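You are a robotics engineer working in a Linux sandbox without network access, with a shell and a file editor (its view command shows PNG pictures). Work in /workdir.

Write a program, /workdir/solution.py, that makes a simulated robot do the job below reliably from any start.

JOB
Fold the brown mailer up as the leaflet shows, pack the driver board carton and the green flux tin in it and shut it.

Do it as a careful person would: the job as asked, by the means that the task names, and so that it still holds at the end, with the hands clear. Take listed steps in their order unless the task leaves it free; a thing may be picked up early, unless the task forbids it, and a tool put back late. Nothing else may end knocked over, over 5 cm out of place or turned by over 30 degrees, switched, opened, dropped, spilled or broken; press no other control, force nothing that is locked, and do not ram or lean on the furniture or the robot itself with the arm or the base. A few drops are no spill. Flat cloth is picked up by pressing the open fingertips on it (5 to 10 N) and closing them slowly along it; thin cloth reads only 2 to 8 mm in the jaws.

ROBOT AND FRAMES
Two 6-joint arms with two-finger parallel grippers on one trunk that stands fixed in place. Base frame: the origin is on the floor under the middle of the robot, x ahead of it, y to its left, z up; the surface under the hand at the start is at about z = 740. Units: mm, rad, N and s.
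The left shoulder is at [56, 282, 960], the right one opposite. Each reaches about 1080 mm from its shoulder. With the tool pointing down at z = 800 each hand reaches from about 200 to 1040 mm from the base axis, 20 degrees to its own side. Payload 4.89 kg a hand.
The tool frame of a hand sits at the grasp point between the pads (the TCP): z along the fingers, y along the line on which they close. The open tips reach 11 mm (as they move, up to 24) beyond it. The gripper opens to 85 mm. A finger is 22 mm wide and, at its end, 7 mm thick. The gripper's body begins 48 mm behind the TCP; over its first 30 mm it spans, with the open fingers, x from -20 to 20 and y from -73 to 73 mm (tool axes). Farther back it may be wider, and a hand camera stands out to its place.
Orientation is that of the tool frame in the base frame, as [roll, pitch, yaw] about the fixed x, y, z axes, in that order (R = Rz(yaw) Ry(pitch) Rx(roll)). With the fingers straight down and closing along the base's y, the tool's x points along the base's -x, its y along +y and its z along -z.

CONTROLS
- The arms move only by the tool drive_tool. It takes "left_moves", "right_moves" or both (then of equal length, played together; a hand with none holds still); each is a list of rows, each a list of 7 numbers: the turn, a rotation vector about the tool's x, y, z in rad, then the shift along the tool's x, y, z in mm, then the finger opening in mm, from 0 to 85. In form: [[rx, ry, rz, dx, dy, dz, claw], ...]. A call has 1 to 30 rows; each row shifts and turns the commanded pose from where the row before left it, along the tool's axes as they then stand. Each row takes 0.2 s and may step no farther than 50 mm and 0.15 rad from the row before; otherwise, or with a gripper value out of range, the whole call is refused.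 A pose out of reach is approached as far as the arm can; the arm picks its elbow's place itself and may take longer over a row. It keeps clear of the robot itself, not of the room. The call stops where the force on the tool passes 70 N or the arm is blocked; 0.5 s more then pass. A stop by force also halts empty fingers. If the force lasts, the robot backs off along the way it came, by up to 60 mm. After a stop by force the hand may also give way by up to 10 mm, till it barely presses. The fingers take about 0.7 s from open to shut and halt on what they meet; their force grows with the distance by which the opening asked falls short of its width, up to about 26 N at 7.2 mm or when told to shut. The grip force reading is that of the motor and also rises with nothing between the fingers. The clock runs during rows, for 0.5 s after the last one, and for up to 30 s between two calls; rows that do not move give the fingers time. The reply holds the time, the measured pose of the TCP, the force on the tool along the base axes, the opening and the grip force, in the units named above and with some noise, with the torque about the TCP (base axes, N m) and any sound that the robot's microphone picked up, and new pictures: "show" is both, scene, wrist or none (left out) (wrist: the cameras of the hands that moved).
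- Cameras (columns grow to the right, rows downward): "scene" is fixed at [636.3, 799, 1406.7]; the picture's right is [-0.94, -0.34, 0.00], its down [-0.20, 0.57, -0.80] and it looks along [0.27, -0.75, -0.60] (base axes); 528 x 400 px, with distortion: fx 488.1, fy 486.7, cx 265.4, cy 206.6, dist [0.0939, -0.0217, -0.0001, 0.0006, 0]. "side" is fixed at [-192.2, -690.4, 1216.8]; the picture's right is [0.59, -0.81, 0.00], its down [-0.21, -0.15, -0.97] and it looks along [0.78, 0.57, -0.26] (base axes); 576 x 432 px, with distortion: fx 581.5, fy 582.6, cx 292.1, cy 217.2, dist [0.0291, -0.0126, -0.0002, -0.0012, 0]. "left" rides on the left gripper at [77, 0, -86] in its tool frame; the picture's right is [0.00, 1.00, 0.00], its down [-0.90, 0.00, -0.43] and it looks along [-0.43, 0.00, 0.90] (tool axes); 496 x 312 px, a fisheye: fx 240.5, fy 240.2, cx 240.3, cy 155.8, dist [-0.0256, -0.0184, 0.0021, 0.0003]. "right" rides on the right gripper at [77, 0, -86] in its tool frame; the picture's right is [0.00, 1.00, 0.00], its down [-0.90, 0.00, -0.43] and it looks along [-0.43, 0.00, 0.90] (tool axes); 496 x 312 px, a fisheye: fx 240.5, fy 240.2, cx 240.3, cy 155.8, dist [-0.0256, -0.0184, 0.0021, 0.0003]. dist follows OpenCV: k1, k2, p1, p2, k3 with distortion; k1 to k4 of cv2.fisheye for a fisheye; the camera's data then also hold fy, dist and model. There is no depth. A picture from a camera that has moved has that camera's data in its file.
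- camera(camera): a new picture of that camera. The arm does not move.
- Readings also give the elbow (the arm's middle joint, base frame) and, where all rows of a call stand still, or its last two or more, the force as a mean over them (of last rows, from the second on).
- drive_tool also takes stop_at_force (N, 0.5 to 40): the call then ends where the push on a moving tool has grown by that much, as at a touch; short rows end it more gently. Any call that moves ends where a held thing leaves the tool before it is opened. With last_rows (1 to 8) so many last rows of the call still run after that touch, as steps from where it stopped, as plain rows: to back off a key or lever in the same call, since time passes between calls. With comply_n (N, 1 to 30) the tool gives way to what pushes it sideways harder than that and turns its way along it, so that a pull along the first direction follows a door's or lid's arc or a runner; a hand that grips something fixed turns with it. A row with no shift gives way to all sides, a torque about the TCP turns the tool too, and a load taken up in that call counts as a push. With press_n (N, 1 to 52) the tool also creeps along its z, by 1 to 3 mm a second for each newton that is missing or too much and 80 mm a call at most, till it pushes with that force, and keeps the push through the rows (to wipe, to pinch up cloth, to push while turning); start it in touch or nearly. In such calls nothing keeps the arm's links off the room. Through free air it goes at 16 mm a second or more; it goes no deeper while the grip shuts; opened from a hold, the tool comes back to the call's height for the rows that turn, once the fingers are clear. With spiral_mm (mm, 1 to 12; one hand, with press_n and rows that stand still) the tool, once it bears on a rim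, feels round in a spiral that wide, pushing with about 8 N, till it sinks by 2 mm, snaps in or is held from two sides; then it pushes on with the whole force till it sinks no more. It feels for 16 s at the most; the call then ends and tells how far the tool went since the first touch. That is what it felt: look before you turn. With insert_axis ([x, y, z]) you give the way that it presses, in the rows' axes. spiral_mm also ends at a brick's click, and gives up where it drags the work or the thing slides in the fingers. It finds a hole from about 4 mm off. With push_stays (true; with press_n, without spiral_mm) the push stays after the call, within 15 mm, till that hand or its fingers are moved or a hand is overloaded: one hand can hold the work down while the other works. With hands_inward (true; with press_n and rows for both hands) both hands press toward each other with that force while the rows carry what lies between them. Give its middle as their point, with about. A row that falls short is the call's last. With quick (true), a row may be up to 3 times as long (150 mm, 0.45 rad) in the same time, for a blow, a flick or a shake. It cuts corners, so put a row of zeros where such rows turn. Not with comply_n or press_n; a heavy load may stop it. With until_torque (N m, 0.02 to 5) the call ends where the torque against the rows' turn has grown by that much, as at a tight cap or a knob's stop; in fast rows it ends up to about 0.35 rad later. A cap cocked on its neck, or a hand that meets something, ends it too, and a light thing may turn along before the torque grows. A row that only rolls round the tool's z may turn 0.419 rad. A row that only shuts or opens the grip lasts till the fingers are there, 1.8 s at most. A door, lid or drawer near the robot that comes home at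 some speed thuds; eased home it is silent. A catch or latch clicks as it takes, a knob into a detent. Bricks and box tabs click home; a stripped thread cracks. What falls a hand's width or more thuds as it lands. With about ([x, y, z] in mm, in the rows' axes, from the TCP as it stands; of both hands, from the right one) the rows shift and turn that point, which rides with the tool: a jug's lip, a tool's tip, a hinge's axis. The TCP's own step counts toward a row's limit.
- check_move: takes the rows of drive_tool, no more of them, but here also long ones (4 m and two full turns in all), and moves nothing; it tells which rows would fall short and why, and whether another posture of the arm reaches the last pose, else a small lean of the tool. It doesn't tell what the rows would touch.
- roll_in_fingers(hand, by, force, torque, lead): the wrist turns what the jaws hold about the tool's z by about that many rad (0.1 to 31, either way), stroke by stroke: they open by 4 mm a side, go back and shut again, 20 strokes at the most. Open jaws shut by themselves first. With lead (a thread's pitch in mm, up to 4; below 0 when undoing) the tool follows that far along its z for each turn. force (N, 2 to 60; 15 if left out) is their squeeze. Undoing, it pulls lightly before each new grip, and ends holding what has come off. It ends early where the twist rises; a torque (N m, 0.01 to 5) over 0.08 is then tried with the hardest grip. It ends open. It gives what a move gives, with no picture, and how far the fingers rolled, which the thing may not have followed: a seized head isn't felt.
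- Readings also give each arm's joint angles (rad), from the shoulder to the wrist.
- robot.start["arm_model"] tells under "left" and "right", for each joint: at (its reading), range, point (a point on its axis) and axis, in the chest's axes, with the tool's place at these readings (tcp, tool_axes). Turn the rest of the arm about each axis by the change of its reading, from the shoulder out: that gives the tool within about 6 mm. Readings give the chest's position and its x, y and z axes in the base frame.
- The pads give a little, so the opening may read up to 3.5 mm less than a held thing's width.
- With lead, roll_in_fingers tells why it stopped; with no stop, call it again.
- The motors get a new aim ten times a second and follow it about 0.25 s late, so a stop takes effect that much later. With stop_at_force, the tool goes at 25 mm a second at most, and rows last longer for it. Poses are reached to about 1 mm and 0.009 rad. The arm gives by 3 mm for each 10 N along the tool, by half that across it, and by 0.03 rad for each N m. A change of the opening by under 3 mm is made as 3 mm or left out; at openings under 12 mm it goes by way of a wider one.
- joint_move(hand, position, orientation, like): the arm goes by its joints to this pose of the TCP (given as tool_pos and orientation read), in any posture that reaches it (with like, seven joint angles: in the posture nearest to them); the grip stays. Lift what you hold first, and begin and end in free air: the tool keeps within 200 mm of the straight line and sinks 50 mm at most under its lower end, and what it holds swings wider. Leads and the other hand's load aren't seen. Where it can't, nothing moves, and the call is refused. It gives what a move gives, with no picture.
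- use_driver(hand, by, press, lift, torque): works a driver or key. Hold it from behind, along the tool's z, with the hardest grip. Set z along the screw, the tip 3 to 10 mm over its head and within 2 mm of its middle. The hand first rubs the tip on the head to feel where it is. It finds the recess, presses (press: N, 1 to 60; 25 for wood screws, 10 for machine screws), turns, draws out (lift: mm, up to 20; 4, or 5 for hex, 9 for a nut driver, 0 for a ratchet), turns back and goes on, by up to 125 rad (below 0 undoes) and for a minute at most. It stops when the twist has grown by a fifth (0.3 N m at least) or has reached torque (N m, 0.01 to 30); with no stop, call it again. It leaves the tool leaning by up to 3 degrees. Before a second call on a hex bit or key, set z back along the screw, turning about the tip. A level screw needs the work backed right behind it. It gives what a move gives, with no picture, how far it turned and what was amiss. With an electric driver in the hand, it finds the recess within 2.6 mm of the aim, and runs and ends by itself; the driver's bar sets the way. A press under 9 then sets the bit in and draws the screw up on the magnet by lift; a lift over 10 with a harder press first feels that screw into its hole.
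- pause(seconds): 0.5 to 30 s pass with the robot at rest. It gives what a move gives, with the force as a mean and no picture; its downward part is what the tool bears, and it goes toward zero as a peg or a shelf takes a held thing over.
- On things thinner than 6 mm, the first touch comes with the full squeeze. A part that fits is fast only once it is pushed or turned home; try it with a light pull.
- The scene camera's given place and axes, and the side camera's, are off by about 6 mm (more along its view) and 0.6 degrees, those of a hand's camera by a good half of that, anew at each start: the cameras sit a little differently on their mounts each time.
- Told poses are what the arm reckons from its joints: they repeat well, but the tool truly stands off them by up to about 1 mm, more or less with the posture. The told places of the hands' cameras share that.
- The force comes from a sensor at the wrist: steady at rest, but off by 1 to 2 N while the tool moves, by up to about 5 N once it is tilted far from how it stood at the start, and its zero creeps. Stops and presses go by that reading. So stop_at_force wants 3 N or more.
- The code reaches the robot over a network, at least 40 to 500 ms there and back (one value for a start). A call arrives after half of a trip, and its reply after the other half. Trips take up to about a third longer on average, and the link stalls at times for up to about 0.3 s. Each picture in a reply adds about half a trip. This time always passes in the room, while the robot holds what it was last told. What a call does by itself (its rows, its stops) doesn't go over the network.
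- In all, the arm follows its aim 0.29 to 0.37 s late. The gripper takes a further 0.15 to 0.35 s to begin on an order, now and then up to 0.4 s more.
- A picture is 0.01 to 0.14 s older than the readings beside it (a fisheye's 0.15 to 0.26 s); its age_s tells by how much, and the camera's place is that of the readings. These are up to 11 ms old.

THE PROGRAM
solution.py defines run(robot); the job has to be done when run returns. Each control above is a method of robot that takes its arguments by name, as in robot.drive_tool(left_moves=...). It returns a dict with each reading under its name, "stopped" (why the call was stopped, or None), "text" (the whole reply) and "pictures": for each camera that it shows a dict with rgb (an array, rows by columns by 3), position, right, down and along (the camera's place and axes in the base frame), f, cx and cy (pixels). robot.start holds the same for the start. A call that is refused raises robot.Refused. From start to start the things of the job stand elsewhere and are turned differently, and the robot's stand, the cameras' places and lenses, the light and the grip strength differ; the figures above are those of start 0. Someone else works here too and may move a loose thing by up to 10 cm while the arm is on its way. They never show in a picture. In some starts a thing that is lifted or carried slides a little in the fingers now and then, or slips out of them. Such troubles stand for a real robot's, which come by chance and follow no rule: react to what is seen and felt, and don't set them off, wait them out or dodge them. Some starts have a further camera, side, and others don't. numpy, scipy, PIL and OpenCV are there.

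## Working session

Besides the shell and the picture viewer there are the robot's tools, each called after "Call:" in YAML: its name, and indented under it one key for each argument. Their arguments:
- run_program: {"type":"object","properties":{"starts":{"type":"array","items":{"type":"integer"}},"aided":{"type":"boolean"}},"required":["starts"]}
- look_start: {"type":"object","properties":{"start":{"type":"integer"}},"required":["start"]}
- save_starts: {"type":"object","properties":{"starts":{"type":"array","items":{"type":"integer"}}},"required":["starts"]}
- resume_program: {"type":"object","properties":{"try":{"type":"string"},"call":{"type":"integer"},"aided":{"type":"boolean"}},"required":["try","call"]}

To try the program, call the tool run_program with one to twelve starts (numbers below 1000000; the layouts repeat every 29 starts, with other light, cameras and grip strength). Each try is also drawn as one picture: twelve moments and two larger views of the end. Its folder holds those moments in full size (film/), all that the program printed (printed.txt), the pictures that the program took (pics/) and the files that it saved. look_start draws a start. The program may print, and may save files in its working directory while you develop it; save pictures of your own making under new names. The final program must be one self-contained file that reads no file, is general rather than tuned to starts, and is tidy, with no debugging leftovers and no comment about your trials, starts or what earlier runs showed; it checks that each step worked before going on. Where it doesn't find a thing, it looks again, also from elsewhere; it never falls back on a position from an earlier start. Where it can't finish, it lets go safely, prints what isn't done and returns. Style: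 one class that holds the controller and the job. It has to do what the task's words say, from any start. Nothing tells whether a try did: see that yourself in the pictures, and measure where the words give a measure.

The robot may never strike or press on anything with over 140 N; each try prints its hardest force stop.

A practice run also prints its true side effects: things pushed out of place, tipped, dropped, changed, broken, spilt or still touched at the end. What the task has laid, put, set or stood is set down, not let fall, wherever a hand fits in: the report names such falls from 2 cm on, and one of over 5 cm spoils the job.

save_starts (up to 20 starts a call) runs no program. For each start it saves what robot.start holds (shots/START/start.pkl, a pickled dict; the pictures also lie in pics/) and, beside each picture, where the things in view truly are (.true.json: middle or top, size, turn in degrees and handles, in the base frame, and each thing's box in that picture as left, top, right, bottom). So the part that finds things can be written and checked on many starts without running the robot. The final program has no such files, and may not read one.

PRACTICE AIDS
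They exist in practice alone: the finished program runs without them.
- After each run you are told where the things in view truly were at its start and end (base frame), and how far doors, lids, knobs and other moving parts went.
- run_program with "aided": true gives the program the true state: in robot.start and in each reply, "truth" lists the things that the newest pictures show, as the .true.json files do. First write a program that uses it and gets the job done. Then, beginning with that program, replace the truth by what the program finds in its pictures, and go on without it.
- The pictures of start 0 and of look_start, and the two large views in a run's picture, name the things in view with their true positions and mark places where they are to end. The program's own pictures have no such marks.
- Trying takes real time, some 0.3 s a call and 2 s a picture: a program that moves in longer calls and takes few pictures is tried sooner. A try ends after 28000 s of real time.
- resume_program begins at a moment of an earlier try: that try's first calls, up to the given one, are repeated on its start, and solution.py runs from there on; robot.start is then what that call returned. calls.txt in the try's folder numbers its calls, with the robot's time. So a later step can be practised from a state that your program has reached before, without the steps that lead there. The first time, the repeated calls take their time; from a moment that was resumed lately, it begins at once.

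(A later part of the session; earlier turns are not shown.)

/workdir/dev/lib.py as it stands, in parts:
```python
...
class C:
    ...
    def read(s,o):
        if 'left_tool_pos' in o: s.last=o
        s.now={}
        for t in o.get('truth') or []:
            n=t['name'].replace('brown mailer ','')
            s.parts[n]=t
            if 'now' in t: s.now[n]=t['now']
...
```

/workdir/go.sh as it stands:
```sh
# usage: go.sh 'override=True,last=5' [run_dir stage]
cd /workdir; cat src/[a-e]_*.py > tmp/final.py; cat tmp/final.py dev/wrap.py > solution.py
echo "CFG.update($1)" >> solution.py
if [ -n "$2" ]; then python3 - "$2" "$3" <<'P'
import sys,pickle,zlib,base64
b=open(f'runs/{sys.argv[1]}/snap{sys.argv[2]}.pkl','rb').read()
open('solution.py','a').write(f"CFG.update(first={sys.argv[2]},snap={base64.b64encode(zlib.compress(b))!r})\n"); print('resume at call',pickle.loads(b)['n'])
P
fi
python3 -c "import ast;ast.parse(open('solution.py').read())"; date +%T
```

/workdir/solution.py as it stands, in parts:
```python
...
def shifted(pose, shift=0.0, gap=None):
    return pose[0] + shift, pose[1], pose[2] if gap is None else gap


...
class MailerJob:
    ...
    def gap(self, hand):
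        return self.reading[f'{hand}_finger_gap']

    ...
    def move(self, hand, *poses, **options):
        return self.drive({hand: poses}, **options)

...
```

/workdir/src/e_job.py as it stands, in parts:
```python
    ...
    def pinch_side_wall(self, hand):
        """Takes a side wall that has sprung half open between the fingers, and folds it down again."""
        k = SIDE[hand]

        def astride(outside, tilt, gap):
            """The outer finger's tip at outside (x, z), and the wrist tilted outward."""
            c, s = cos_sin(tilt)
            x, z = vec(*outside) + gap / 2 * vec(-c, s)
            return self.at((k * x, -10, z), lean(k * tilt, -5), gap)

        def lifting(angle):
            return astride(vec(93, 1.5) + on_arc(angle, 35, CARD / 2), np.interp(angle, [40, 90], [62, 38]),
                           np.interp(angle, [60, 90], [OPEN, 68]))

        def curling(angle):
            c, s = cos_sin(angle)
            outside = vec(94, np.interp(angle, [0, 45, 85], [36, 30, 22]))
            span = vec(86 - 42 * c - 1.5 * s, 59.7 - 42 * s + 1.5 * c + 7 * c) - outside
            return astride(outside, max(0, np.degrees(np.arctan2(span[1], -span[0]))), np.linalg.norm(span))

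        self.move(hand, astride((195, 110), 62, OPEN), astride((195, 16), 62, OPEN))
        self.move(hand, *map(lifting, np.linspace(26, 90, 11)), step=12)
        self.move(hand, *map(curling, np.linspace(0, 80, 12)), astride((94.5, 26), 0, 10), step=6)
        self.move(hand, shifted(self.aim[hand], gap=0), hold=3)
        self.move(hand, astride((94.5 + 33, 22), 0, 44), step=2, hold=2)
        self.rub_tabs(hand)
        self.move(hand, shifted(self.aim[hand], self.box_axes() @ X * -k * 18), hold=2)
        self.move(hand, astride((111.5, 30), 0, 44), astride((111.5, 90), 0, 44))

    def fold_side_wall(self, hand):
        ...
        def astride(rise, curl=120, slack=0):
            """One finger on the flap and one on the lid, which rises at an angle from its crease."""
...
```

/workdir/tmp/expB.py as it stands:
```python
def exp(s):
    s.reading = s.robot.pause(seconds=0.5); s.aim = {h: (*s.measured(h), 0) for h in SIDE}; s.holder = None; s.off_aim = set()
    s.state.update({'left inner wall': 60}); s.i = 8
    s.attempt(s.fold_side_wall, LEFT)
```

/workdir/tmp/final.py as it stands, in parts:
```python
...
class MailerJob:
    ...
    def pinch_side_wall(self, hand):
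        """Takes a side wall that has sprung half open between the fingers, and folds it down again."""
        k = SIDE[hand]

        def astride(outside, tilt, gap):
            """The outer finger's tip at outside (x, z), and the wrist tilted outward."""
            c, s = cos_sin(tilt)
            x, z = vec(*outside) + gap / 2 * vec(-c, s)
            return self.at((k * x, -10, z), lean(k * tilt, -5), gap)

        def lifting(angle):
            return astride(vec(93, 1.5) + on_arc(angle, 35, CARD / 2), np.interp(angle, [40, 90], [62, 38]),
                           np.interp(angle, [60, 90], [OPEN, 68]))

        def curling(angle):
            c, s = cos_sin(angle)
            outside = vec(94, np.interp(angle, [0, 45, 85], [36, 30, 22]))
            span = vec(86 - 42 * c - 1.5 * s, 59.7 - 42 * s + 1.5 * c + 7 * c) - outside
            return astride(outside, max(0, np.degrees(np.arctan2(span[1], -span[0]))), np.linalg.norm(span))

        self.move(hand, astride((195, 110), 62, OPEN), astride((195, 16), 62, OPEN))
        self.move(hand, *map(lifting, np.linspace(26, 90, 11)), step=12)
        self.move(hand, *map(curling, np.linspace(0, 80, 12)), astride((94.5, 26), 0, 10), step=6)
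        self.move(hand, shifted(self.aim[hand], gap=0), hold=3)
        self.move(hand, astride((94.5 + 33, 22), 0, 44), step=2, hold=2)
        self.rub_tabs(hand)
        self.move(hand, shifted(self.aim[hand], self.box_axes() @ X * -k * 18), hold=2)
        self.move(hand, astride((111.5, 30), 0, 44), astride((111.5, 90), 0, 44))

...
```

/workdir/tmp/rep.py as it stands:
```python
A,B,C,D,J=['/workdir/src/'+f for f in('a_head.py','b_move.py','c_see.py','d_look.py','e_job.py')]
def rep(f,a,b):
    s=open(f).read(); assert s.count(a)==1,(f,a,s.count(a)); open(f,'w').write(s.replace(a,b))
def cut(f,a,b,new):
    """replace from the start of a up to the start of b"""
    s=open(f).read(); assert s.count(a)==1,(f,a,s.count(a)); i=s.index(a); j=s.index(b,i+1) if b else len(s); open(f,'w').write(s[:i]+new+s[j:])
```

Call:
resume_program:
  try: "053_start3"
  call: 149
  aided: true

```text
start 3: the program ran to its end; ended at 455 s after 16 calls; force stops 0; side effects: mailer right side is still touched; mailer right inner is still touched; picture: runs/055_start3/film.png
truly, at the start (base frame, mm): brown mailer middle [785.0, 204.0, 741.0], turned -89.0 degrees; driver board carton middle [734.0, -98.0, 748.0], turned -85.0 degrees; brown mailer inside top [789.0, 204.0, 743.0], turned -89.0 degrees; green flux tin middle [921.0, -22.0, 748.0], turned -5.0 degrees; duster middle [749.0, -226.0, 757.0], its own corners [[815.0, -136.0, 741.0], [849.0, -231.0, 746.0], [680.0, -238.0, 749.0], [695.0, -149.0, 741.0]], 25% lying open; brown mailer left front ear middle [699.0, 318.0, 741.0], turned to -0.0 degrees (shut 90.0, open 0.0); brown mailer front wall middle [699.0, 204.0, 741.0], turned to 0.0 degrees (shut 90.0, open 0.0); brown mailer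 left outer wall middle [783.0, 327.0, 741.0], turned to -0.0 degrees (shut 90.0, open 0.0); brown mailer left wall top middle [783.0, 359.0, 741.0], turned to 0.0 degrees (shut 90.0, open 0.0); brown mailer left inner wall middle [783.0, 391.0, 741.0], turned to 0.0 degrees (shut 90.0, open 0.0); brown mailer right inner wall middle [787.0, 18.0, 741.0], turned to 0.0 degrees (shut 90.0, open 0.0); brown mailer right front ear middle [702.0, 89.0, 741.0], turned to -0.0 degrees (shut 90.0, open 0.0); brown mailer right wall top middle [786.0, 50.0, 741.0], turned to 0.0 degrees (shut 90.0, open 0.0); green wax stick middle [940.0, -190.0, 775.0], turned -90.0 degrees; brown mailer left back ear middle [868.0, 320.0, 741.0], turned to 0.0 degrees (shut 90.0, open 0.0); blue polishing block middle [940.0, -260.0, 766.0], turned -90.0 degrees
truly, at the end (base frame, mm): brown mailer middle [665.0, 187.0, 742.0], turned -89.0 degrees; driver board carton middle [734.0, -98.0, 748.0], turned -85.0 degrees; brown mailer inside top [669.0, 187.0, 743.0], turned -89.0 degrees; green flux tin middle [921.0, -22.0, 748.0], turned -5.0 degrees; brown mailer right front ear middle [633.0, 96.0, 770.0], turned to 89.5 degrees (shut 90.0, open 0.0); brown mailer right wall top middle [666.0, 96.0, 800.0], turned to 87.6 degrees (shut 90.0, open 0.0); brown mailer right inner wall middle [666.0, 100.0, 771.0], turned to 92.9 degrees (shut 90.0, open 0.0); brown mailer right outer wall middle [666.0, 93.0, 771.0], turned to 89.6 degrees (shut 90.0, open 0.0); brown mailer front wall middle [608.0, 186.0, 770.0], turned to 88.7 degrees (shut 90.0, open 0.0); brown mailer right lid wing middle [723.0, 84.0, 855.0], turned to 0.0 degrees (shut 90.0, open 0.0); brown mailer back wall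 middle [722.0, 187.0, 771.0], turned to 89.5 degrees (shut 90.0, open 0.0); brown mailer lid middle [722.0, 187.0, 855.0], turned to 0.6 degrees (shut 90.0, open 0.0); brown mailer left front ear middle [632.0, 277.0, 770.0], turned to 87.4 degrees (shut 90.0, open 0.0); brown mailer left wall top middle [664.0, 316.0, 790.0], turned to 50.2 degrees (shut 90.0, open 0.0); brown mailer left inner wall middle [664.0, 289.0, 803.0], turned to 58.8 degrees (shut 90.0, open 0.0); brown mailer left lid wing middle [721.0, 290.0, 855.0], turned to 0.0 degrees (shut 90.0, open 0.0)
truly, parts that move: brown mailer left front ear turns from 90 (shut) to 0 (open) degrees: -0 at the start, -0 to 92.6 on the way, 87.4 at the end; brown mailer front wall turns from 90 (shut) to 0 (open) degrees: 0 at the start, 0 to 88.7 on the way, 88.7 at the end; brown mailer left outer wall turns from 90 (shut) to 0 (open) degrees: -0 at the start, -0 to 89.4 on the way, 50.4 at the end; brown mailer left wall top turns from 90 (shut) to 0 (open) degrees: 0 at the start, 0 to 86.6 on the way, 50.2 at the end; brown mailer left inner wall turns from 90 (shut) to 0 (open) degrees: 0 at the start, 0 to 102 on the way, 58.8 at the end; brown mailer right inner wall turns from 90 (shut) to 0 (open) degrees: 0 at the start, 0 to 92.9 on the way, 92.9 at the end; brown mailer right front ear turns from 90 (shut) to 0 (open) degrees: -0 at the start, -0 to 89.5 on the way, 89.5 at the end; brown mailer right wall top turns from 90 (shut) to 0 (open) degrees: 0 at the start, 0 to 87.6 on the way, 87.6 at the end
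```

```bash
cd /workdir && cut -c1-230 runs/055_start3/log.txt
```

```text
## 9 fold_side_wall_left call 1 415s
  2 417s steady:342 LF(1 2 0) R(89 -9 29)g45F(-0 -2 0) box(-3 -0 1)0.3 lfe=87 low=50 lwt=54 liw=41 rwt=87 riw=92  
  3 420s steady:343 LF(1 2 0) R(90 -9 24)g10F(0 -2 0) box(-0 -1 2)0.3 lfe=87 low=50 lwt=54 liw=40 rwt=88 riw=93  
  4 422s pinch_side_wall:1068 L(-174 -10 53)g85F(2 3 1) RF(1 -2 0) box(-0 -1 2)0.3 lfe=87 low=50 lwt=54 liw=40 rwt=88 riw=93  
  5 426s pinch_side_wall:1069 L(-68 -9 58)g69F(-1 2 -0) RF(2 -2 -0) box(-0 0 2)0.3 lfe=89 lbe=89 low=88 lwt=54 liw=40 rwt=88 riw=93  
  6 430s pinch_side_wall:1070 L(-88 -9 28)g18F(2 2 2) RF(-2 -3 -0) box(-1 -0 2)0.3 lfe=89 lbe=89 low=89 lwt=87 liw=78 rwt=88 riw=93  
  7 431s pinch_side_wall:1071 L(-88 -9 27)g18F(2 2 3) RF(-3 -3 0) box(-1 -0 2)0.3 lfe=89 lbe=89 low=89 lwt=86 liw=79 rwt=88 riw=93  
  8 434s pinch_side_wall:1072 L(-103 -9 24)g46F(9 -1 2) RF(-7 -1 -0) box(-3 1 2)-0.7 lfe=89 lbe=89 low=89 lwt=85 liw=80 rwt=88 riw=93  
  9 437s rub_tabs:1015 L(-111 -10 25)g48F(17 -0 0) RF(-16 -1 -1) box(-6 -0 2)-0.7 lfe=89 lbe=89 low=89 lwt=74 liw=97 rwt=88 riw=93  
  10 441s rub_tabs:1016 L(-114 -9 22)g50F(20 -2 13) RF(-17 0 -0) box(-6 -0 1)-0.7 lfe=90 lbe=90 low=89 lwt=72 liw=102 rwt=88 riw=93  
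  11 442s pinch_side_wall:1074 L(-102 -9 14)g44F(0 1 -0) RF(-1 -1 0) box(-0 0 2)-0.7 lfe=90 lbe=90 low=89 lwt=72 liw=102 rwt=88 riw=93  
  12 444s pinch_side_wall:1075 L(-89 -10 90)g44F(0 1 -0) RF(-0 -2 -0) box(-0 0 2)-0.7 lfe=87 low=51 lwt=54 liw=59 rwt=88 riw=93  
  13 448s fold_side_wall:1088 L(-80 -6 65)g0F(0 1 0) RF(-1 -2 -0) box(-1 1 2)-0.7 lfe=87 low=49 lwt=57 liw=62 rwt=88 riw=93  
  14 450s fold_side_wall:1089 L(-79 -6 61)g0F(1 -6 27) RF(-2 -0 -0) box(-1 1 1)-0.7 lfe=93 lbe=91 low=52 lwt=40 liw=82 rwt=88 riw=93  
  15 452s fold_side_wall:1090 L(-81 -6 92)g0F(0 1 -0) RF(-1 -2 -1) box(-0 0 2)-0.7 lfe=87 low=50 lwt=50 liw=59 rwt=88 riw=93  
  16 455s fold_side_wall:1091 L(-190 -70 180)g0F(1 2 1) RF(-1 -2 -1) box(-1 1 2)0.3 lfe=87 low=50 lwt=50 liw=59 rwt=88 riw=93  
# FAILED RuntimeError('the tabs of the left wall did not click home')
## end 455s {'lfe': 87, 'fw': 89, 'low': 50, 'lwt': 50, 'liw': 59, 'riw': 93, 'rfe': 90, 'rwt': 88, 'lbe': 86, 'row': 90, 'bw': 90, 'rbe': 90, 'l': 1, 'lW': 0, 'rW': 0, 'fp': 1, 'x': 665, 'y': -89}
```

```bash
cd /workdir && cp tmp/e_job_v2.py src/e_job.py && python3 - <<'E'
exec(open('tmp/rep.py').read())
rep(J,"""        self.move(hand, shifted(self.aim[hand], gap=0), hold=3)
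        self.move(hand, shifted(self.aim[hand], -12 * Z), step=2, hold=2)
""","""        self.move(hand, shifted(self.aim[hand], gap=0), hold=3)
        if self.gap(hand) > 13:
            self.move(hand, astride((128, 22), 0, 36), astride((136, 26), 0, 36), step=2, hold=3)
            self.move(hand, astride((94.5, 28), 0, 10), astride((89.5, 26), 0, 0), step=2, hold=3)
        self.move(hand, shifted(self.aim[hand], -12 * Z), step=2, hold=2)
""")
E
./go.sh 'tol=3,exp=1,once=1' 053_start3 9; cat tmp/expB.py >> solution.py
```

```text
resume at call 53
20:44:42
```

Call:
resume_program:
  try: "053_start3"
  call: 149
  aided: true

```text
start 3: the program ran to its end; ended at 462 s after 18 calls; force stops 0; side effects: mailer right side is still touched; mailer right inner is still touched; picture: runs/056_start3/film.png
truly, at the start (base frame, mm): brown mailer middle [785.0, 204.0, 741.0], turned -89.0 degrees; driver board carton middle [734.0, -98.0, 748.0], turned -85.0 degrees; brown mailer inside top [789.0, 204.0, 743.0], turned -89.0 degrees; green flux tin middle [921.0, -22.0, 748.0], turned -5.0 degrees; duster middle [749.0, -226.0, 757.0], its own corners [[815.0, -136.0, 741.0], [849.0, -231.0, 746.0], [680.0, -238.0, 749.0], [695.0, -149.0, 741.0]], 25% lying open; brown mailer left front ear middle [699.0, 318.0, 741.0], turned to -0.0 degrees (shut 90.0, open 0.0); brown mailer front wall middle [699.0, 204.0, 741.0], turned to 0.0 degrees (shut 90.0, open 0.0); brown mailer left outer wall middle [783.0, 327.0, 741.0], turned to -0.0 degrees (shut 90.0, open 0.0); brown mailer left wall top middle [783.0, 359.0, 741.0], turned to 0.0 degrees (shut 90.0, open 0.0); brown mailer left inner wall middle [783.0, 391.0, 741.0],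 turned to 0.0 degrees (shut 90.0, open 0.0); brown mailer right inner wall middle [787.0, 18.0, 741.0], turned to 0.0 degrees (shut 90.0, open 0.0); brown mailer right front ear middle [702.0, 89.0, 741.0], turned to -0.0 degrees (shut 90.0, open 0.0); brown mailer right wall top middle [786.0, 50.0, 741.0], turned to 0.0 degrees (shut 90.0, open 0.0); green wax stick middle [940.0, -190.0, 775.0], turned -90.0 degrees; brown mailer left back ear middle [868.0, 320.0, 741.0], turned to 0.0 degrees (shut 90.0, open 0.0); blue polishing block middle [940.0, -260.0, 766.0], turned -90.0 degrees
truly, at the end (base frame, mm): brown mailer middle [664.0, 187.0, 741.0], turned -89.0 degrees; driver board carton middle [734.0, -98.0, 748.0], turned -85.0 degrees; brown mailer inside top [668.0, 187.0, 743.0], turned -89.0 degrees; green flux tin middle [921.0, -22.0, 748.0], turned -5.0 degrees; brown mailer right front ear middle [633.0, 96.0, 769.0], turned to 89.5 degrees (shut 90.0, open 0.0); brown mailer right wall top middle [665.0, 96.0, 800.0], turned to 87.7 degrees (shut 90.0, open 0.0); brown mailer right inner wall middle [665.0, 100.0, 771.0], turned to 92.8 degrees (shut 90.0, open 0.0); brown mailer right outer wall middle [665.0, 93.0, 771.0], turned to 89.6 degrees (shut 90.0, open 0.0); brown mailer front wall middle [607.0, 186.0, 770.0], turned to 89.3 degrees (shut 90.0, open 0.0); brown mailer right lid wing middle [722.0, 84.0, 855.0], turned to 0.0 degrees (shut 90.0, open 0.0); brown mailer back wall middle [721.0, 187.0, 771.0], turned to 89.5 degrees (shut 90.0, open 0.0); brown mailer lid middle [721.0, 187.0, 854.0], turned to 0.5 degrees (shut 90.0, open 0.0); brown mailer tuck flap middle [721.0, 187.0, 935.0], turned to 1.0 degrees (shut 90.0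, open 0.0); brown mailer left inner wall middle [663.0, 273.0, 771.0], turned to 85.9 degrees (shut 90.0, open 0.0); brown mailer left front ear middle [631.0, 276.0, 769.0], turned to 89.5 degrees (shut 90.0, open 0.0); brown mailer left wall top middle [663.0, 277.0, 799.0], turned to 93.4 degrees (shut 90.0, open 0.0)
truly, parts that move: brown mailer left front ear turns from 90 (shut) to 0 (open) degrees: -0 at the start, -0 to 89.8 on the way, 89.5 at the end; brown mailer front wall turns from 90 (shut) to 0 (open) degrees: 0 at the start, 0 to 89.3 on the way, 89.3 at the end; brown mailer left outer wall turns from 90 (shut) to 0 (open) degrees: -0 at the start, -0 to 90.3 on the way, 89.5 at the end; brown mailer left wall top turns from 90 (shut) to 0 (open) degrees: 0 at the start, 0 to 94.7 on the way, 93.4 at the end; brown mailer left inner wall turns from 90 (shut) to 0 (open) degrees: 0 at the start, 0 to 110.1 on the way, 85.9 at the end; brown mailer right inner wall turns from 90 (shut) to 0 (open) degrees: 0 at the start, 0 to 92.8 on the way, 92.8 at the end; brown mailer right front ear turns from 90 (shut) to 0 (open) degrees: -0 at the start, -0 to 89.5 on the way, 89.5 at the end; brown mailer right wall top turns from 90 (shut) to 0 (open) degrees: 0 at the start, 0 to 87.7 on the way, 87.7 at the end
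```

```bash
cd /workdir && cut -c1-230 runs/056_start3/log.txt
```

```text
## 9 fold_side_wall_left call 1 415s
  2 417s steady:342 LF(1 2 0) R(89 -9 29)g45F(-0 -2 0) box(-3 -0 1)0.3 lfe=87 low=50 lwt=54 liw=41 rwt=87 riw=92  
  3 420s steady:343 LF(1 2 0) R(90 -9 23)g10F(0 -2 0) box(-1 -0 1)0.3 lfe=87 low=50 lwt=54 liw=40 rwt=88 riw=93  
  4 422s pinch_side_wall:1064 L(-174 -9 54)g85F(2 4 1) RF(-0 -3 0) box(-1 -0 2)0.3 lfe=87 low=50 lwt=54 liw=40 rwt=88 riw=93  
  5 426s pinch_side_wall:1065 L(-68 -9 58)g69F(-1 2 -0) RF(2 -2 -1) box(-0 -1 2)0.3 lfe=89 lbe=89 low=87 lwt=54 liw=40 rwt=88 riw=93  
  6 430s pinch_side_wall:1066 L(-87 -9 29)g18F(3 1 6) RF(-1 -2 0) box(-1 -0 1)0.3 lfe=89 lbe=89 low=89 lwt=88 liw=76 rwt=88 riw=93  
  7 431s pinch_side_wall:1067 L(-88 -9 29)g18F(3 1 6) RF(-3 -3 0) box(-1 -0 1)0.3 lfe=89 lbe=89 low=89 lwt=88 liw=76 rwt=88 riw=93  
  8 436s pinch_side_wall:1069 L(-113 -10 26)g40F(17 -0 -1) RF(-17 -0 -0) box(-6 -0 2)0.3 lfe=90 lbe=90 low=90 lwt=70 liw=110 rwt=88 riw=93  
  9 441s pinch_side_wall:1070 L(-90 -9 26)g10F(-2 0 -0) RF(2 -2 0) box(-0 0 2)0.3 lfe=90 lbe=90 low=90 lwt=76 liw=105 rwt=88 riw=93  
  10 443s pinch_side_wall:1071 L(-90 -8 25)g10F(-3 -5 24) RF(2 -1 -0) box(1 0 2)-0.7 lfe=90 lbe=90 low=90 lwt=80 liw=100 rwt=88 riw=93 click, click 
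  11 446s pinch_side_wall:1072 L(-91 -9 26)g40F(0 1 -0) RF(-0 -3 -0) box(-1 -0 2)0.3 lfe=90 lbe=90 low=90 lwt=80 liw=99 rwt=88 riw=93  
  12 447s pinch_side_wall:1073 L(-90 -9 85)g40F(0 0 -1) RF(0 -3 -0) box(-0 -1 2)0.3 lfe=90 lbe=90 low=90 lwt=80 liw=99 rwt=88 riw=93  
  13 451s fold_side_wall:1086 L(-80 -5 64)g0F(1 1 0) RF(-0 -2 -0) box(-1 -0 2)0.3 lfe=90 lbe=90 low=90 lwt=80 liw=99 rwt=88 riw=93  
  14 454s fold_side_wall:1087 L(-80 -5 61)g0F(2 -8 30) RF(-3 -1 -0) box(-1 -0 2)0.3 lfe=90 lbe=90 low=90 lwt=95 liw=86 rwt=88 riw=93  
  15 455s fold_side_wall:1088 L(-81 -7 93)g0F(1 1 -0) RF(-0 -2 0) box(-0 -1 1)0.3 lfe=90 lbe=90 low=90 lwt=93 liw=86 rwt=88 riw=93  
  16 459s fold_side_wall:1089 L(-190 -70 180)g0F(1 2 1) RF(-0 -2 -0) box(-0 -1 2)0.3 lfe=90 lbe=90 low=90 lwt=93 liw=86 rwt=88 riw=93  
  17 462s look:557 L(-1 -30 335)g85F(-0 0 0) RF(-0 -2 -0) box(-0 -1 2)0.3 rwt=88 riw=93  
# look True 0.99 {} E=27 box(-0 1 1)0.3 rwt=88 riw=93
## end 462s {'lfe': 90, 'fw': 89, 'low': 90, 'lwt': 93, 'liw': 86, 'riw': 93, 'rfe': 90, 'rwt': 88, 'lbe': 90, 'row': 90, 'bw': 90, 'rbe': 90, 'l': 0, 'lW': 0, 'rW': 0, 'fp': 1, 'x': 664, 'y': -89}
```

```bash
cd /workdir && python3 - <<'E'
exec(open('tmp/rep.py').read())
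rep(J,'''        """Takes a side wall that has sprung half open between the fingers, and folds it down again."""
''','''        """Takes a side wall that has sprung half open between the fingers, and folds it down again.

        Where the tabs jam on the floor, the inner finger alone pushes them on.
        """
''')
E
./go.sh 'tol=3'; cp tmp/final.py solution.py; cp tmp/final.py tmp/final_v2.py; awk 'length>120' solution.py | wc -l; grep -n "open(\|pickle\|truth\|import" solution.py; python3 -m pyflakes solution.py 2>&1 | head; diff tmp/final_v1.py solution.py; python3 -c "print([(n,n%29) for n in [2030+k for k in (0,3,6,9,13,14,17,19,21,22,24,28)]])"; python3 -c "print([n%29 for n in (1016,1017,1019,1020,1022,1023,1025,1026,1027,1030,1031,1033)])"
```

```text
20:47:46
0
7:import re
8:from contextlib import suppress
9:from functools import partial
11:import cv2
12:import numpy as np
13:from scipy.spatial import KDTree
14:from scipy.spatial.transform import Rotation
python3.13: No module named pyflakes
763c763,765
<         return (distance < radius + 15 + margin) | ((x < 190 + margin) & (y > -285 - margin)) | ((x < 55) & (y > -420))
---
>         by_the_arm = [(x < depth + margin) & (y > -width - margin)
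>                       for depth, width in ((55, 420), (190, 285), (250, 180))]
>         return (distance < radius + 15 + margin) | np.any(by_the_arm, axis=0)
1043c1045,1048
<         """Takes a side wall that has sprung half open between the fingers, and folds it down again."""
---
>         """Takes a side wall that has sprung half open between the fingers, and folds it down again.
> 
>         Where the tabs jam on the floor, the inner finger alone pushes them on.
>         """
1065a1071,1073
>         if self.gap(hand) > 13:
>             self.move(hand, astride((128, 22), 0, 36), astride((136, 26), 0, 36), step=2, hold=3)
>             self.move(hand, astride((94.5, 28), 0, 10), astride((89.5, 26), 0, 0), step=2, hold=3)
1165c1173
<                   fingers(vec(0, -74, 48), vec(0, -25, 56)), step=4, hold=10)
---
>                   fingers(vec(0, -74, 45), vec(0, -25, 53)), step=4, hold=10)
1191c1199
<             except (RuntimeError, self.robot.Refused):
---
>             except (RuntimeError, self.robot.Refused) as trouble:
1194a1203
>                 print(f'Trying again, as {trouble}.')
[(2030, 0), (2033, 3), (2036, 6), (2039, 9), (2043, 13), (2044, 14), (2047, 17), (2049, 19), (2051, 21), (2052, 22), (2054, 24), (2058, 28)]
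[1, 2, 4, 5, 7, 8, 10, 11, 12, 15, 16, 18]
```

Call:
run_program:
  starts: [2030,2033,2036,2039,2043,2044,2047,2049,2051,2052,2054,2058]
  aided: false

```text
start 2030: the program ran to its end; ended at 656 s after 262 calls; force stops 0; side effects: none; picture: runs/057_start2030/film.png
truly, at the start (base frame, mm): brown mailer middle [824.0, 223.0, 741.0], turned 135.0 degrees; driver board carton middle [660.0, -75.0, 748.0], turned 8.0 degrees; brown mailer inside top [821.0, 220.0, 743.0], turned 135.0 degrees; green flux tin middle [816.0, -208.0, 748.0], turned -89.0 degrees; duster middle [699.0, -276.0, 757.0], its own corners [[765.0, -186.0, 741.0], [799.0, -281.0, 746.0], [630.0, -288.0, 749.0], [645.0, -199.0, 741.0]], 25% lying open; brown mailer right inner wall middle [691.0, 354.0, 741.0], turned to 0.0 degrees (shut 90.0, open 0.0); brown mailer right wall top middle [714.0, 332.0, 741.0], turned to 0.0 degrees (shut 90.0, open 0.0); brown mailer right outer wall middle [737.0, 309.0, 741.0], turned to -0.0 degrees (shut 90.0, open 0.0); green wax stick middle [890.0, -240.0, 775.0], turned -90.0 degrees; blue polishing block middle [890.0, -310.0, 766.0], turned -90.0 degrees; brown mailer right front ear middle [801.0, 363.0, 741.0], turned to -0.0 degrees (shut 90.0, open 0.0); brown mailer right back ear middle [683.0, 244.0, 741.0], turned to 0.0 degrees (shut 90.0, open 0.0); brown mailer right lid wing middle [630.0, 174.0, 741.0], turned to 0.0 degrees (shut 90.0, open 0.0); brown mailer front wall middle [884.0, 283.0, 741.0], turned to 0.0 degrees (shut 90.0, open 0.0); orange oil bottle middle [955.0, -270.0, 780.0], turned -90.0 degrees; metal polish bottle middle [955.0, -340.0, 781.0], turned -90.0 degrees
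truly, at the end (base frame, mm): brown mailer middle [684.0, 188.0, 741.0], turned -89.0 degrees; driver board carton middle [683.0, 226.0, 751.0], turned 1.0 degrees; brown mailer inside top [688.0, 188.0, 743.0], turned -89.0 degrees; green flux tin middle [686.0, 154.0, 751.0], turned -102.0 degrees; brown mailer right wall top middle [686.0, 98.0, 799.0], turned to 90.7 degrees (shut 90.0, open 0.0); brown mailer left wall top middle [683.0, 278.0, 799.0], turned to 92.1 degrees (shut 90.0, open 0.0); brown mailer right front ear middle [654.0, 97.0, 770.0], turned to 89.5 degrees (shut 90.0, open 0.0); brown mailer left front ear middle [651.0, 278.0, 770.0], turned to 89.5 degrees (shut 90.0, open 0.0); brown mailer right outer wall middle [686.0, 94.0, 771.0], turned to 89.5 degrees (shut 90.0, open 0.0); brown mailer right lid wing middle [686.0, 109.0, 776.0], turned to 97.3 degrees (shut 90.0, open 0.0); brown mailer right inner wall middle [686.0, 101.0, 771.0], turned to 88.6 degrees (shut 90.0, open 0.0); brown mailer left outer wall middle [683.0, 281.0, 771.0], turned to 89.5 degrees (shut 90.0, open 0.0); brown mailer left lid wing middle [684.0, 268.0, 776.0], turned to 96.2 degrees (shut 90.0, open 0.0); brown mailer left inner wall middle [683.0, 274.0, 771.0], turned to 87.2 degrees (shut 90.0, open 0.0); brown mailer right back ear middle [717.0, 98.0, 769.0], turned to 89.5 degrees (shut 90.0, open 0.0); brown mailer left back ear middle [714.0, 278.0, 769.0], turned to 89.5 degrees (shut 90.0, open 0.0)
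truly, parts that move: brown mailer right inner wall turns from 90 (shut) to 0 (open) degrees: 0 at the start, 0 to 108.3 on the way, 88.6 at the end; brown mailer right wall top turns from 90 (shut) to 0 (open) degrees: 0 at the start, -1.2 to 98.9 on the way, 90.7 at the end; brown mailer right outer wall turns from 90 (shut) to 0 (open) degrees: -0 at the start, -0.1 to 90.4 on the way, 89.5 at the end; brown mailer right front ear turns from 90 (shut) to 0 (open) degrees: -0 at the start, -49.8 to 154.1 on the way, 89.5 at the end; brown mailer right back ear turns from 90 (shut) to 0 (open) degrees: 0 at the start, -52.1 to 154.3 on the way, 89.5 at the end; brown mailer right lid wing turns from 90 (shut) to 0 (open) degrees: 0 at the start, 0 to 170.6 on the way, 97.3 at the end; brown mailer front wall turns from 90 (shut) to 0 (open) degrees: 0 at the start, -2.5 to 152.4 on the way, 89.1 at the end; brown mailer back wall turns from 90 (shut) to 0 (open) degrees: -0 at the start, -0.7 to 155.1 on the way, 91.3 at the end
The mailer is folded, packed and shut.

start 2033: the program ran to its end; ended at 670 s after 219 calls; force stops 0; side effects: none; picture: runs/057_start2033/film.png
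truly, at the start (base frame, mm): brown mailer middle [785.0, 204.0, 741.0], turned -89.0 degrees; driver board carton middle [734.0, -98.0, 748.0], turned -85.0 degrees; brown mailer inside top [789.0, 204.0, 743.0], turned -89.0 degrees; green flux tin middle [921.0, -22.0, 748.0], turned -5.0 degrees; brown mailer left front ear middle [699.0, 318.0, 741.0], turned to -0.0 degrees (shut 90.0, open 0.0); brown mailer left wall top middle [783.0, 359.0, 741.0], turned to 0.0 degrees (shut 90.0, open 0.0); brown mailer left outer wall middle [783.0, 327.0, 741.0], turned to -0.0 degrees (shut 90.0, open 0.0); brown mailer left inner wall middle [783.0, 391.0, 741.0], turned to 0.0 degrees (shut 90.0, open 0.0); brown mailer front wall middle [699.0, 204.0, 741.0], turned to 0.0 degrees (shut 90.0, open 0.0); brown mailer left back ear middle [868.0, 320.0, 741.0], turned to 0.0 degrees (shut 90.0, open 0.0); duster middle [749.0, -226.0, 757.0], its own corners [[815.0, -136.0, 741.0], [849.0, -231.0, 746.0], [680.0, -238.0, 749.0], [695.0, -149.0, 741.0]], 25% lying open; brown mailer back wall middle [870.0, 205.0, 741.0], turned to -0.0 degrees (shut 90.0, open 0.0); brown mailer right front ear middle [702.0, 89.0, 741.0], turned to -0.0 degrees (shut 90.0, open 0.0); brown mailer right outer wall middle [786.0, 82.0, 741.0], turned to -0.0 degrees (shut 90.0, open 0.0); brown mailer left lid wing middle [954.0, 309.0, 741.0], turned to 0.0 degrees (shut 90.0, open 0.0); brown mailer right wall top middle [786.0, 50.0, 741.0], turned to 0.0 degrees (shut 90.0, open 0.0)
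truly, at the end (base frame, mm): brown mailer middle [736.0, 183.0, 741.0], turned -90.0 degrees; driver board carton middle [732.0, 220.0, 751.0], turned -180.0 degrees; brown mailer inside top [740.0, 183.0, 743.0], turned -90.0 degrees; green flux tin middle [734.0, 148.0, 751.0], turned -34.0 degrees; brown mailer left wall top middle [736.0, 273.0, 799.0], turned to 91.8 degrees (shut 90.0, open 0.0); brown mailer right wall top middle [736.0, 93.0, 799.0], turned to 92.1 degrees (shut 90.0, open 0.0); brown mailer left front ear middle [704.0, 273.0, 770.0], turned to 89.5 degrees (shut 90.0, open 0.0); brown mailer right front ear middle [704.0, 93.0, 770.0], turned to 89.5 degrees (shut 90.0, open 0.0); brown mailer left outer wall middle [736.0, 277.0, 771.0], turned to 89.5 degrees (shut 90.0, open 0.0); brown mailer right outer wall middle [736.0, 90.0, 771.0], turned to 89.5 degrees (shut 90.0, open 0.0); brown mailer left lid wing middle [736.0, 263.0, 776.0], turned to 96.8 degrees (shut 90.0, open 0.0); brown mailer left inner wall middle [736.0, 270.0, 771.0], turned to 87.4 degrees (shut 90.0, open 0.0); brown mailer right lid wing middle [736.0, 104.0, 776.0], turned to 96.9 degrees (shut 90.0, open 0.0); brown mailer right inner wall middle [736.0, 97.0, 771.0], turned to 87.2 degrees (shut 90.0, open 0.0); brown mailer left back ear middle [767.0, 273.0, 769.0], turned to 89.5 degrees (shut 90.0, open 0.0); brown mailer right back ear middle [767.0, 93.0, 769.0], turned to 89.5 degrees (shut 90.0, open 0.0)
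truly, parts that move: brown mailer left front ear turns from 90 (shut) to 0 (open) degrees: -0 at the start, -49.4 to 154.1 on the way, 89.5 at the end; brown mailer left wall top turns from 90 (shut) to 0 (open) degrees: 0 at the start, 0 to 99.2 on the way, 91.8 at the end; brown mailer left outer wall turns from 90 (shut) to 0 (open) degrees: -0 at the start, -0 to 90.3 on the way, 89.5 at the end; brown mailer left inner wall turns from 90 (shut) to 0 (open) degrees: 0 at the start, 0 to 109 on the way, 87.4 at the end; brown mailer front wall turns from 90 (shut) to 0 (open) degrees: 0 at the start, -2.4 to 152.2 on the way, 89.1 at the end; brown mailer left back ear turns from 90 (shut) to 0 (open) degrees: 0 at the start, -47 to 154.3 on the way, 89.5 at the end; brown mailer back wall turns from 90 (shut) to 0 (open) degrees: -0 at the start, -0.7 to 153.6 on the way, 91.3 at the end; brown mailer right front ear turns from 90 (shut) to 0 (open) degrees: -0 at the start, -49.4 to 153.2 on the way, 89.5 at the end
The mailer is folded, packed and shut.

start 2036: the program ran to its end; ended at 589 s after 219 calls; force stops 0; side effects: none; picture: runs/057_start2036/film.png
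truly, at the start (base frame, mm): brown mailer middle [730.0, 256.0, 741.0], turned -108.0 degrees; driver board carton middle [731.0, -113.0, 748.0], turned 2.0 degrees; brown mailer inside top [734.0, 255.0, 743.0], turned -108.0 degrees; green flux tin middle [879.0, -75.0, 748.0], turned 126.0 degrees; duster middle [699.0, -276.0, 757.0], its own corners [[765.0, -186.0, 741.0], [799.0, -281.0, 746.0], [630.0, -288.0, 749.0], [645.0, -199.0, 741.0]], 25% lying open; brown mailer left front ear middle [686.0, 392.0, 741.0], turned to -0.0 degrees (shut 90.0, open 0.0); green wax stick middle [890.0, -240.0, 775.0], turned -90.0 degrees; brown mailer front wall middle [649.0, 283.0, 741.0], turned to 0.0 degrees (shut 90.0, open 0.0); brown mailer left outer wall middle [768.0, 373.0, 741.0], turned to -0.0 degrees (shut 90.0, open 0.0); brown mailer left wall top middle [778.0, 403.0, 741.0], turned to 0.0 degrees (shut 90.0, open 0.0); brown mailer left inner wall middle [788.0, 434.0, 741.0], turned to 0.0 degrees (shut 90.0, open 0.0); blue polishing block middle [890.0, -310.0, 766.0], turned -90.0 degrees; dusting brush middle [950.0, -200.0, 776.0], turned -90.0 degrees; orange oil bottle middle [955.0, -270.0, 780.0], turned -90.0 degrees; brown mailer left back ear middle [846.0, 339.0, 741.0], turned to 0.0 degrees (shut 90.0, open 0.0); brown mailer right front ear middle [614.0, 174.0, 741.0], turned to -0.0 degrees (shut 90.0, open 0.0)
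truly, at the end (base frame, mm): brown mailer middle [685.0, 184.0, 741.0], turned -90.0 degrees; driver board carton middle [683.0, 221.0, 751.0], turned 1.0 degrees; brown mailer inside top [689.0, 184.0, 743.0], turned -90.0 degrees; green flux tin middle [687.0, 149.0, 751.0], turned 97.0 degrees; brown mailer left wall top middle [685.0, 275.0, 799.0], turned to 92.3 degrees (shut 90.0, open 0.0); brown mailer right wall top middle [686.0, 94.0, 799.0], turned to 91.4 degrees (shut 90.0, open 0.0); brown mailer left front ear middle [653.0, 274.0, 770.0], turned to 89.5 degrees (shut 90.0, open 0.0); brown mailer right front ear middle [654.0, 94.0, 770.0], turned to 89.5 degrees (shut 90.0, open 0.0); brown mailer left outer wall middle [685.0, 278.0, 771.0], turned to 89.5 degrees (shut 90.0, open 0.0); brown mailer right outer wall middle [686.0, 91.0, 771.0], turned to 89.5 degrees (shut 90.0, open 0.0); brown mailer left lid wing middle [685.0, 264.0, 776.0], turned to 95.9 degrees (shut 90.0, open 0.0); brown mailer left inner wall middle [685.0, 271.0, 771.0], turned to 87.0 degrees (shut 90.0, open 0.0); brown mailer right inner wall middle [686.0, 98.0, 771.0], turned to 87.9 degrees (shut 90.0, open 0.0); brown mailer right lid wing middle [686.0, 105.0, 776.0], turned to 97.6 degrees (shut 90.0, open 0.0); brown mailer left back ear middle [716.0, 275.0, 769.0], turned to 89.5 degrees (shut 90.0, open 0.0); brown mailer right back ear middle [717.0, 94.0, 769.0], turned to 89.5 degrees (shut 90.0, open 0.0)
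truly, parts that move: brown mailer left front ear turns from 90 (shut) to 0 (open) degrees: -0 at the start, -42.1 to 158 on the way, 89.5 at the end; brown mailer front wall turns from 90 (shut) to 0 (open) degrees: 0 at the start, -2.3 to 150.3 on the way, 89.1 at the end; brown mailer left outer wall turns from 90 (shut) to 0 (open) degrees: -0 at the start, -0 to 90.3 on the way, 89.5 at the end; brown mailer left wall top turns from 90 (shut) to 0 (open) degrees: 0 at the start, 0 to 98.8 on the way, 92.3 at the end; brown mailer left inner wall turns from 90 (shut) to 0 (open) degrees: 0 at the start, 0 to 107 on the way, 87 at the end; brown mailer left back ear turns from 90 (shut) to 0 (open) degrees: 0 at the start, -45.7 to 151.8 on the way, 89.5 at the end; brown mailer right front ear turns from 90 (shut) to 0 (open) degrees: -0 at the start, -42.1 to 152.7 on the way, 89.5 at the end; brown mailer right outer wall turns from 90 (shut) to 0 (open) degrees: -0 at the start, -0.1 to 90.4 on the way, 89.5 at the end
The mailer is folded, packed and shut.

start 2039: the program ran to its end; ended at 649 s after 251 calls; force stops 0; side effects: none; picture: runs/057_start2039/film.png
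truly, at the start (base frame, mm): brown mailer middle [754.0, 293.0, 741.0], turned -96.0 degrees; driver board carton middle [935.0, 95.0, 748.0], turned 23.0 degrees; brown mailer inside top [758.0, 293.0, 743.0], turned -96.0 degrees; green flux tin middle [1008.0, -11.0, 748.0], turned 32.0 degrees; brown mailer front wall middle [669.0, 303.0, 741.0], turned to 0.0 degrees (shut 90.0, open 0.0); brown mailer left front ear middle [683.0, 417.0, 741.0], turned to -0.0 degrees (shut 90.0, open 0.0); brown mailer left outer wall middle [767.0, 415.0, 741.0], turned to -0.0 degrees (shut 90.0, open 0.0); brown mailer right front ear middle [658.0, 188.0, 741.0], turned to -0.0 degrees (shut 90.0, open 0.0); brown mailer left wall top middle [771.0, 447.0, 741.0], turned to 0.0 degrees (shut 90.0, open 0.0); brown mailer left inner wall middle [774.0, 479.0, 741.0], turned to 0.0 degrees (shut 90.0, open 0.0); brown mailer right outer wall middle [741.0, 172.0, 741.0], turned to -0.0 degrees (shut 90.0, open 0.0); brown mailer back wall middle [839.0, 284.0, 741.0], turned to -0.0 degrees (shut 90.0, open 0.0); brown mailer left back ear middle [850.0, 399.0, 741.0], turned to 0.0 degrees (shut 90.0, open 0.0); brown mailer right wall top middle [738.0, 140.0, 741.0], turned to 0.0 degrees (shut 90.0, open 0.0); brown mailer right inner wall middle [734.0, 108.0, 741.0], turned to 0.0 degrees (shut 90.0, open 0.0); brown mailer right back ear middle [826.0, 170.0, 741.0], turned to 0.0 degrees (shut 90.0, open 0.0)
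truly, at the end (base frame, mm): brown mailer middle [734.0, 186.0, 741.0], turned -90.0 degrees; driver board carton middle [736.0, 223.0, 751.0], turned 0.0 degrees; brown mailer inside top [738.0, 186.0, 743.0], turned -90.0 degrees; green flux tin middle [736.0, 151.0, 751.0], turned 12.0 degrees; brown mailer left wall top middle [734.0, 276.0, 799.0], turned to 91.9 degrees (shut 90.0, open 0.0); brown mailer right wall top middle [734.0, 96.0, 799.0], turned to 91.1 degrees (shut 90.0, open 0.0); brown mailer left front ear middle [702.0, 276.0, 770.0], turned to 89.5 degrees (shut 90.0, open 0.0); brown mailer right front ear middle [702.0, 96.0, 770.0], turned to 89.5 degrees (shut 90.0, open 0.0); brown mailer left outer wall middle [734.0, 280.0, 771.0], turned to 89.5 degrees (shut 90.0, open 0.0); brown mailer right outer wall middle [734.0, 92.0, 771.0], turned to 89.5 degrees (shut 90.0, open 0.0); brown mailer left lid wing middle [734.0, 266.0, 776.0], turned to 96.8 degrees (shut 90.0, open 0.0); brown mailer left inner wall middle [734.0, 272.0, 771.0], turned to 87.4 degrees (shut 90.0, open 0.0); brown mailer right inner wall middle [734.0, 100.0, 771.0], turned to 88.2 degrees (shut 90.0, open 0.0); brown mailer right lid wing middle [734.0, 107.0, 776.0], turned to 99.1 degrees (shut 90.0, open 0.0); brown mailer left back ear middle [765.0, 276.0, 769.0], turned to 89.5 degrees (shut 90.0, open 0.0); brown mailer right back ear middle [765.0, 96.0, 769.0], turned to 89.5 degrees (shut 90.0, open 0.0)
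truly, parts that move: brown mailer front wall turns from 90 (shut) to 0 (open) degrees: 0 at the start, -2.2 to 150.2 on the way, 89.1 at the end; brown mailer left front ear turns from 90 (shut) to 0 (open) degrees: -0 at the start, -41.7 to 154.6 on the way, 89.5 at the end; brown mailer left outer wall turns from 90 (shut) to 0 (open) degrees: -0 at the start, -0 to 90.2 on the way, 89.5 at the end; brown mailer right front ear turns from 90 (shut) to 0 (open) degrees: -0 at the start, -41.7 to 154 on the way, 89.5 at the end; brown mailer left wall top turns from 90 (shut) to 0 (open) degrees: 0 at the start, 0 to 99.2 on the way, 91.9 at the end; brown mailer left inner wall turns from 90 (shut) to 0 (open) degrees: 0 at the start, 0 to 109.2 on the way, 87.4 at the end; brown mailer right outer wall turns from 90 (shut) to 0 (open) degrees: -0 at the start, -0.1 to 90.4 on the way, 89.5 at the end; brown mailer back wall turns from 90 (shut) to 0 (open) degrees: -0 at the start, -0.8 to 151 on the way, 91.3 at the end
The mailer is folded, packed and shut.

start 2043: the program ran to its end; ended at 665 s after 220 calls; force stops 0; side effects: none; picture: runs/057_start2043/film.png
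truly, at the start (base frame, mm): brown mailer middle [758.0, 59.0, 741.0], turned -76.0 degrees; driver board carton middle [760.0, -244.0, 748.0], turned -66.0 degrees; brown mailer inside top [762.0, 60.0, 743.0], turned -76.0 degrees; green flux tin middle [908.0, -138.0, 748.0], turned 143.0 degrees; brown mailer left front ear middle [648.0, 150.0, 741.0], turned to -0.0 degrees (shut 90.0, open 0.0); brown mailer left wall top middle [720.0, 210.0, 741.0], turned to 0.0 degrees (shut 90.0, open 0.0); brown mailer left inner wall middle [712.0, 240.0, 741.0], turned to 0.0 degrees (shut 90.0, open 0.0); brown mailer left outer wall middle [728.0, 178.0, 741.0], turned to -0.0 degrees (shut 90.0, open 0.0); brown mailer left back ear middle [811.0, 191.0, 741.0], turned to 0.0 degrees (shut 90.0, open 0.0); brown mailer front wall middle [675.0, 39.0, 741.0], turned to 0.0 degrees (shut 90.0, open 0.0); duster middle [749.0, -376.0, 757.0], its own corners [[815.0, -286.0, 741.0], [849.0, -381.0, 746.0], [680.0, -388.0, 749.0], [695.0, -299.0, 741.0]], 25% lying open; brown mailer back wall middle [841.0, 80.0, 741.0], turned to -0.0 degrees (shut 90.0, open 0.0); brown mailer left lid wing middle [898.0, 201.0, 741.0], turned to 0.0 degrees (shut 90.0, open 0.0); brown mailer right front ear middle [704.0, -73.0, 741.0], turned to -0.0 degrees (shut 90.0, open 0.0); brown mailer lid middle [922.0, 101.0, 741.0], turned to -0.0 degrees (shut 90.0, open 0.0); brown mailer right outer wall middle [788.0, -59.0, 741.0], turned to -0.0 degrees (shut 90.0, open 0.0)
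truly, at the end (base frame, mm): brown mailer middle [736.0, 186.0, 741.0], turned -90.0 degrees; driver board carton middle [736.0, 224.0, 751.0], turned 0.0 degrees; brown mailer inside top [740.0, 186.0, 743.0], turned -90.0 degrees; green flux tin middle [736.0, 152.0, 751.0], turned 127.0 degrees; brown mailer left wall top middle [736.0, 277.0, 799.0], turned to 92.0 degrees (shut 90.0, open 0.0); brown mailer right wall top middle [736.0, 96.0, 799.0], turned to 91.0 degrees (shut 90.0, open 0.0); brown mailer left front ear middle [704.0, 276.0, 770.0], turned to 89.5 degrees (shut 90.0, open 0.0); brown mailer right front ear middle [704.0, 96.0, 770.0], turned to 89.5 degrees (shut 90.0, open 0.0); brown mailer left outer wall middle [736.0, 280.0, 771.0], turned to 89.5 degrees (shut 90.0, open 0.0); brown mailer left lid wing middle [736.0, 266.0, 776.0], turned to 96.1 degrees (shut 90.0, open 0.0); brown mailer left inner wall middle [736.0, 273.0, 771.0], turned to 87.2 degrees (shut 90.0, open 0.0); brown mailer right outer wall middle [736.0, 93.0, 771.0], turned to 89.5 degrees (shut 90.0, open 0.0); brown mailer right inner wall middle [736.0, 100.0, 771.0], turned to 88.3 degrees (shut 90.0, open 0.0); brown mailer right lid wing middle [736.0, 107.0, 776.0], turned to 98.5 degrees (shut 90.0, open 0.0); brown mailer left back ear middle [767.0, 276.0, 769.0], turned to 89.5 degrees (shut 90.0, open 0.0); brown mailer right back ear middle [767.0, 96.0, 769.0], turned to 89.5 degrees (shut 90.0, open 0.0)
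truly, parts that move: brown mailer left front ear turns from 90 (shut) to 0 (open) degrees: -0 at the start, -44.9 to 158.9 on the way, 89.5 at the end; brown mailer left wall top turns from 90 (shut) to 0 (open) degrees: 0 at the start, 0 to 99.1 on the way, 92 at the end; brown mailer left inner wall turns from 90 (shut) to 0 (open) degrees: 0 at the start, 0 to 108 on the way, 87.2 at the end; brown mailer left outer wall turns from 90 (shut) to 0 (open) degrees: -0 at the start, -0 to 90.3 on the way, 89.5 at the end; brown mailer left back ear turns from 90 (shut) to 0 (open) degrees: 0 at the start, -45.6 to 151.9 on the way, 89.5 at the end; brown mailer front wall turns from 90 (shut) to 0 (open) degrees: 0 at the start, -2.5 to 151.1 on the way, 89.1 at the end; brown mailer back wall turns from 90 (shut) to 0 (open) degrees: -0 at the start, -0.7 to 153.2 on the way, 91.3 at the end; brown mailer left lid wing turns from 90 (shut) to 0 (open) degrees: 0 at the start, 0 to 166 on the way, 96.1 at the end
The mailer is folded, packed and shut.

start 2044: the program ran to its end; ended at 664 s after 257 calls; force stops 0; side effects: none; picture: runs/057_start2044/film.png
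truly, at the start (base frame, mm): brown mailer middle [718.0, 197.0, 741.0], turned -62.0 degrees; driver board carton middle [714.0, -55.0, 748.0], turned 136.0 degrees; brown mailer inside top [722.0, 199.0, 743.0], turned -62.0 degrees; green flux tin middle [998.0, -37.0, 748.0], turned 173.0 degrees; brown mailer left front ear middle [590.0, 259.0, 741.0], turned to -0.0 degrees (shut 90.0, open 0.0); brown mailer left wall top middle [646.0, 334.0, 741.0], turned to 0.0 degrees (shut 90.0, open 0.0); brown mailer left inner wall middle [632.0, 362.0, 741.0], turned to 0.0 degrees (shut 90.0, open 0.0); brown mailer left outer wall middle [661.0, 305.0, 741.0], turned to -0.0 degrees (shut 90.0, open 0.0); brown mailer front wall middle [643.0, 157.0, 741.0], turned to 0.0 degrees (shut 90.0, open 0.0); brown mailer left back ear middle [739.0, 337.0, 741.0], turned to 0.0 degrees (shut 90.0, open 0.0); duster middle [699.0, -276.0, 757.0], its own corners [[765.0, -186.0, 741.0], [799.0, -281.0, 746.0], [630.0, -288.0, 749.0], [645.0, -199.0, 741.0]], 25% lying open; brown mailer back wall middle [794.0, 236.0, 741.0], turned to -0.0 degrees (shut 90.0, open 0.0); brown mailer right front ear middle [697.0, 56.0, 741.0], turned to -0.0 degrees (shut 90.0, open 0.0); brown mailer left lid wing middle [821.0, 367.0, 741.0], turned to 0.0 degrees (shut 90.0, open 0.0); green wax stick middle [890.0, -240.0, 775.0], turned -90.0 degrees; brown mailer right inner wall middle [805.0, 31.0, 741.0], turned to 0.0 degrees (shut 90.0, open 0.0)
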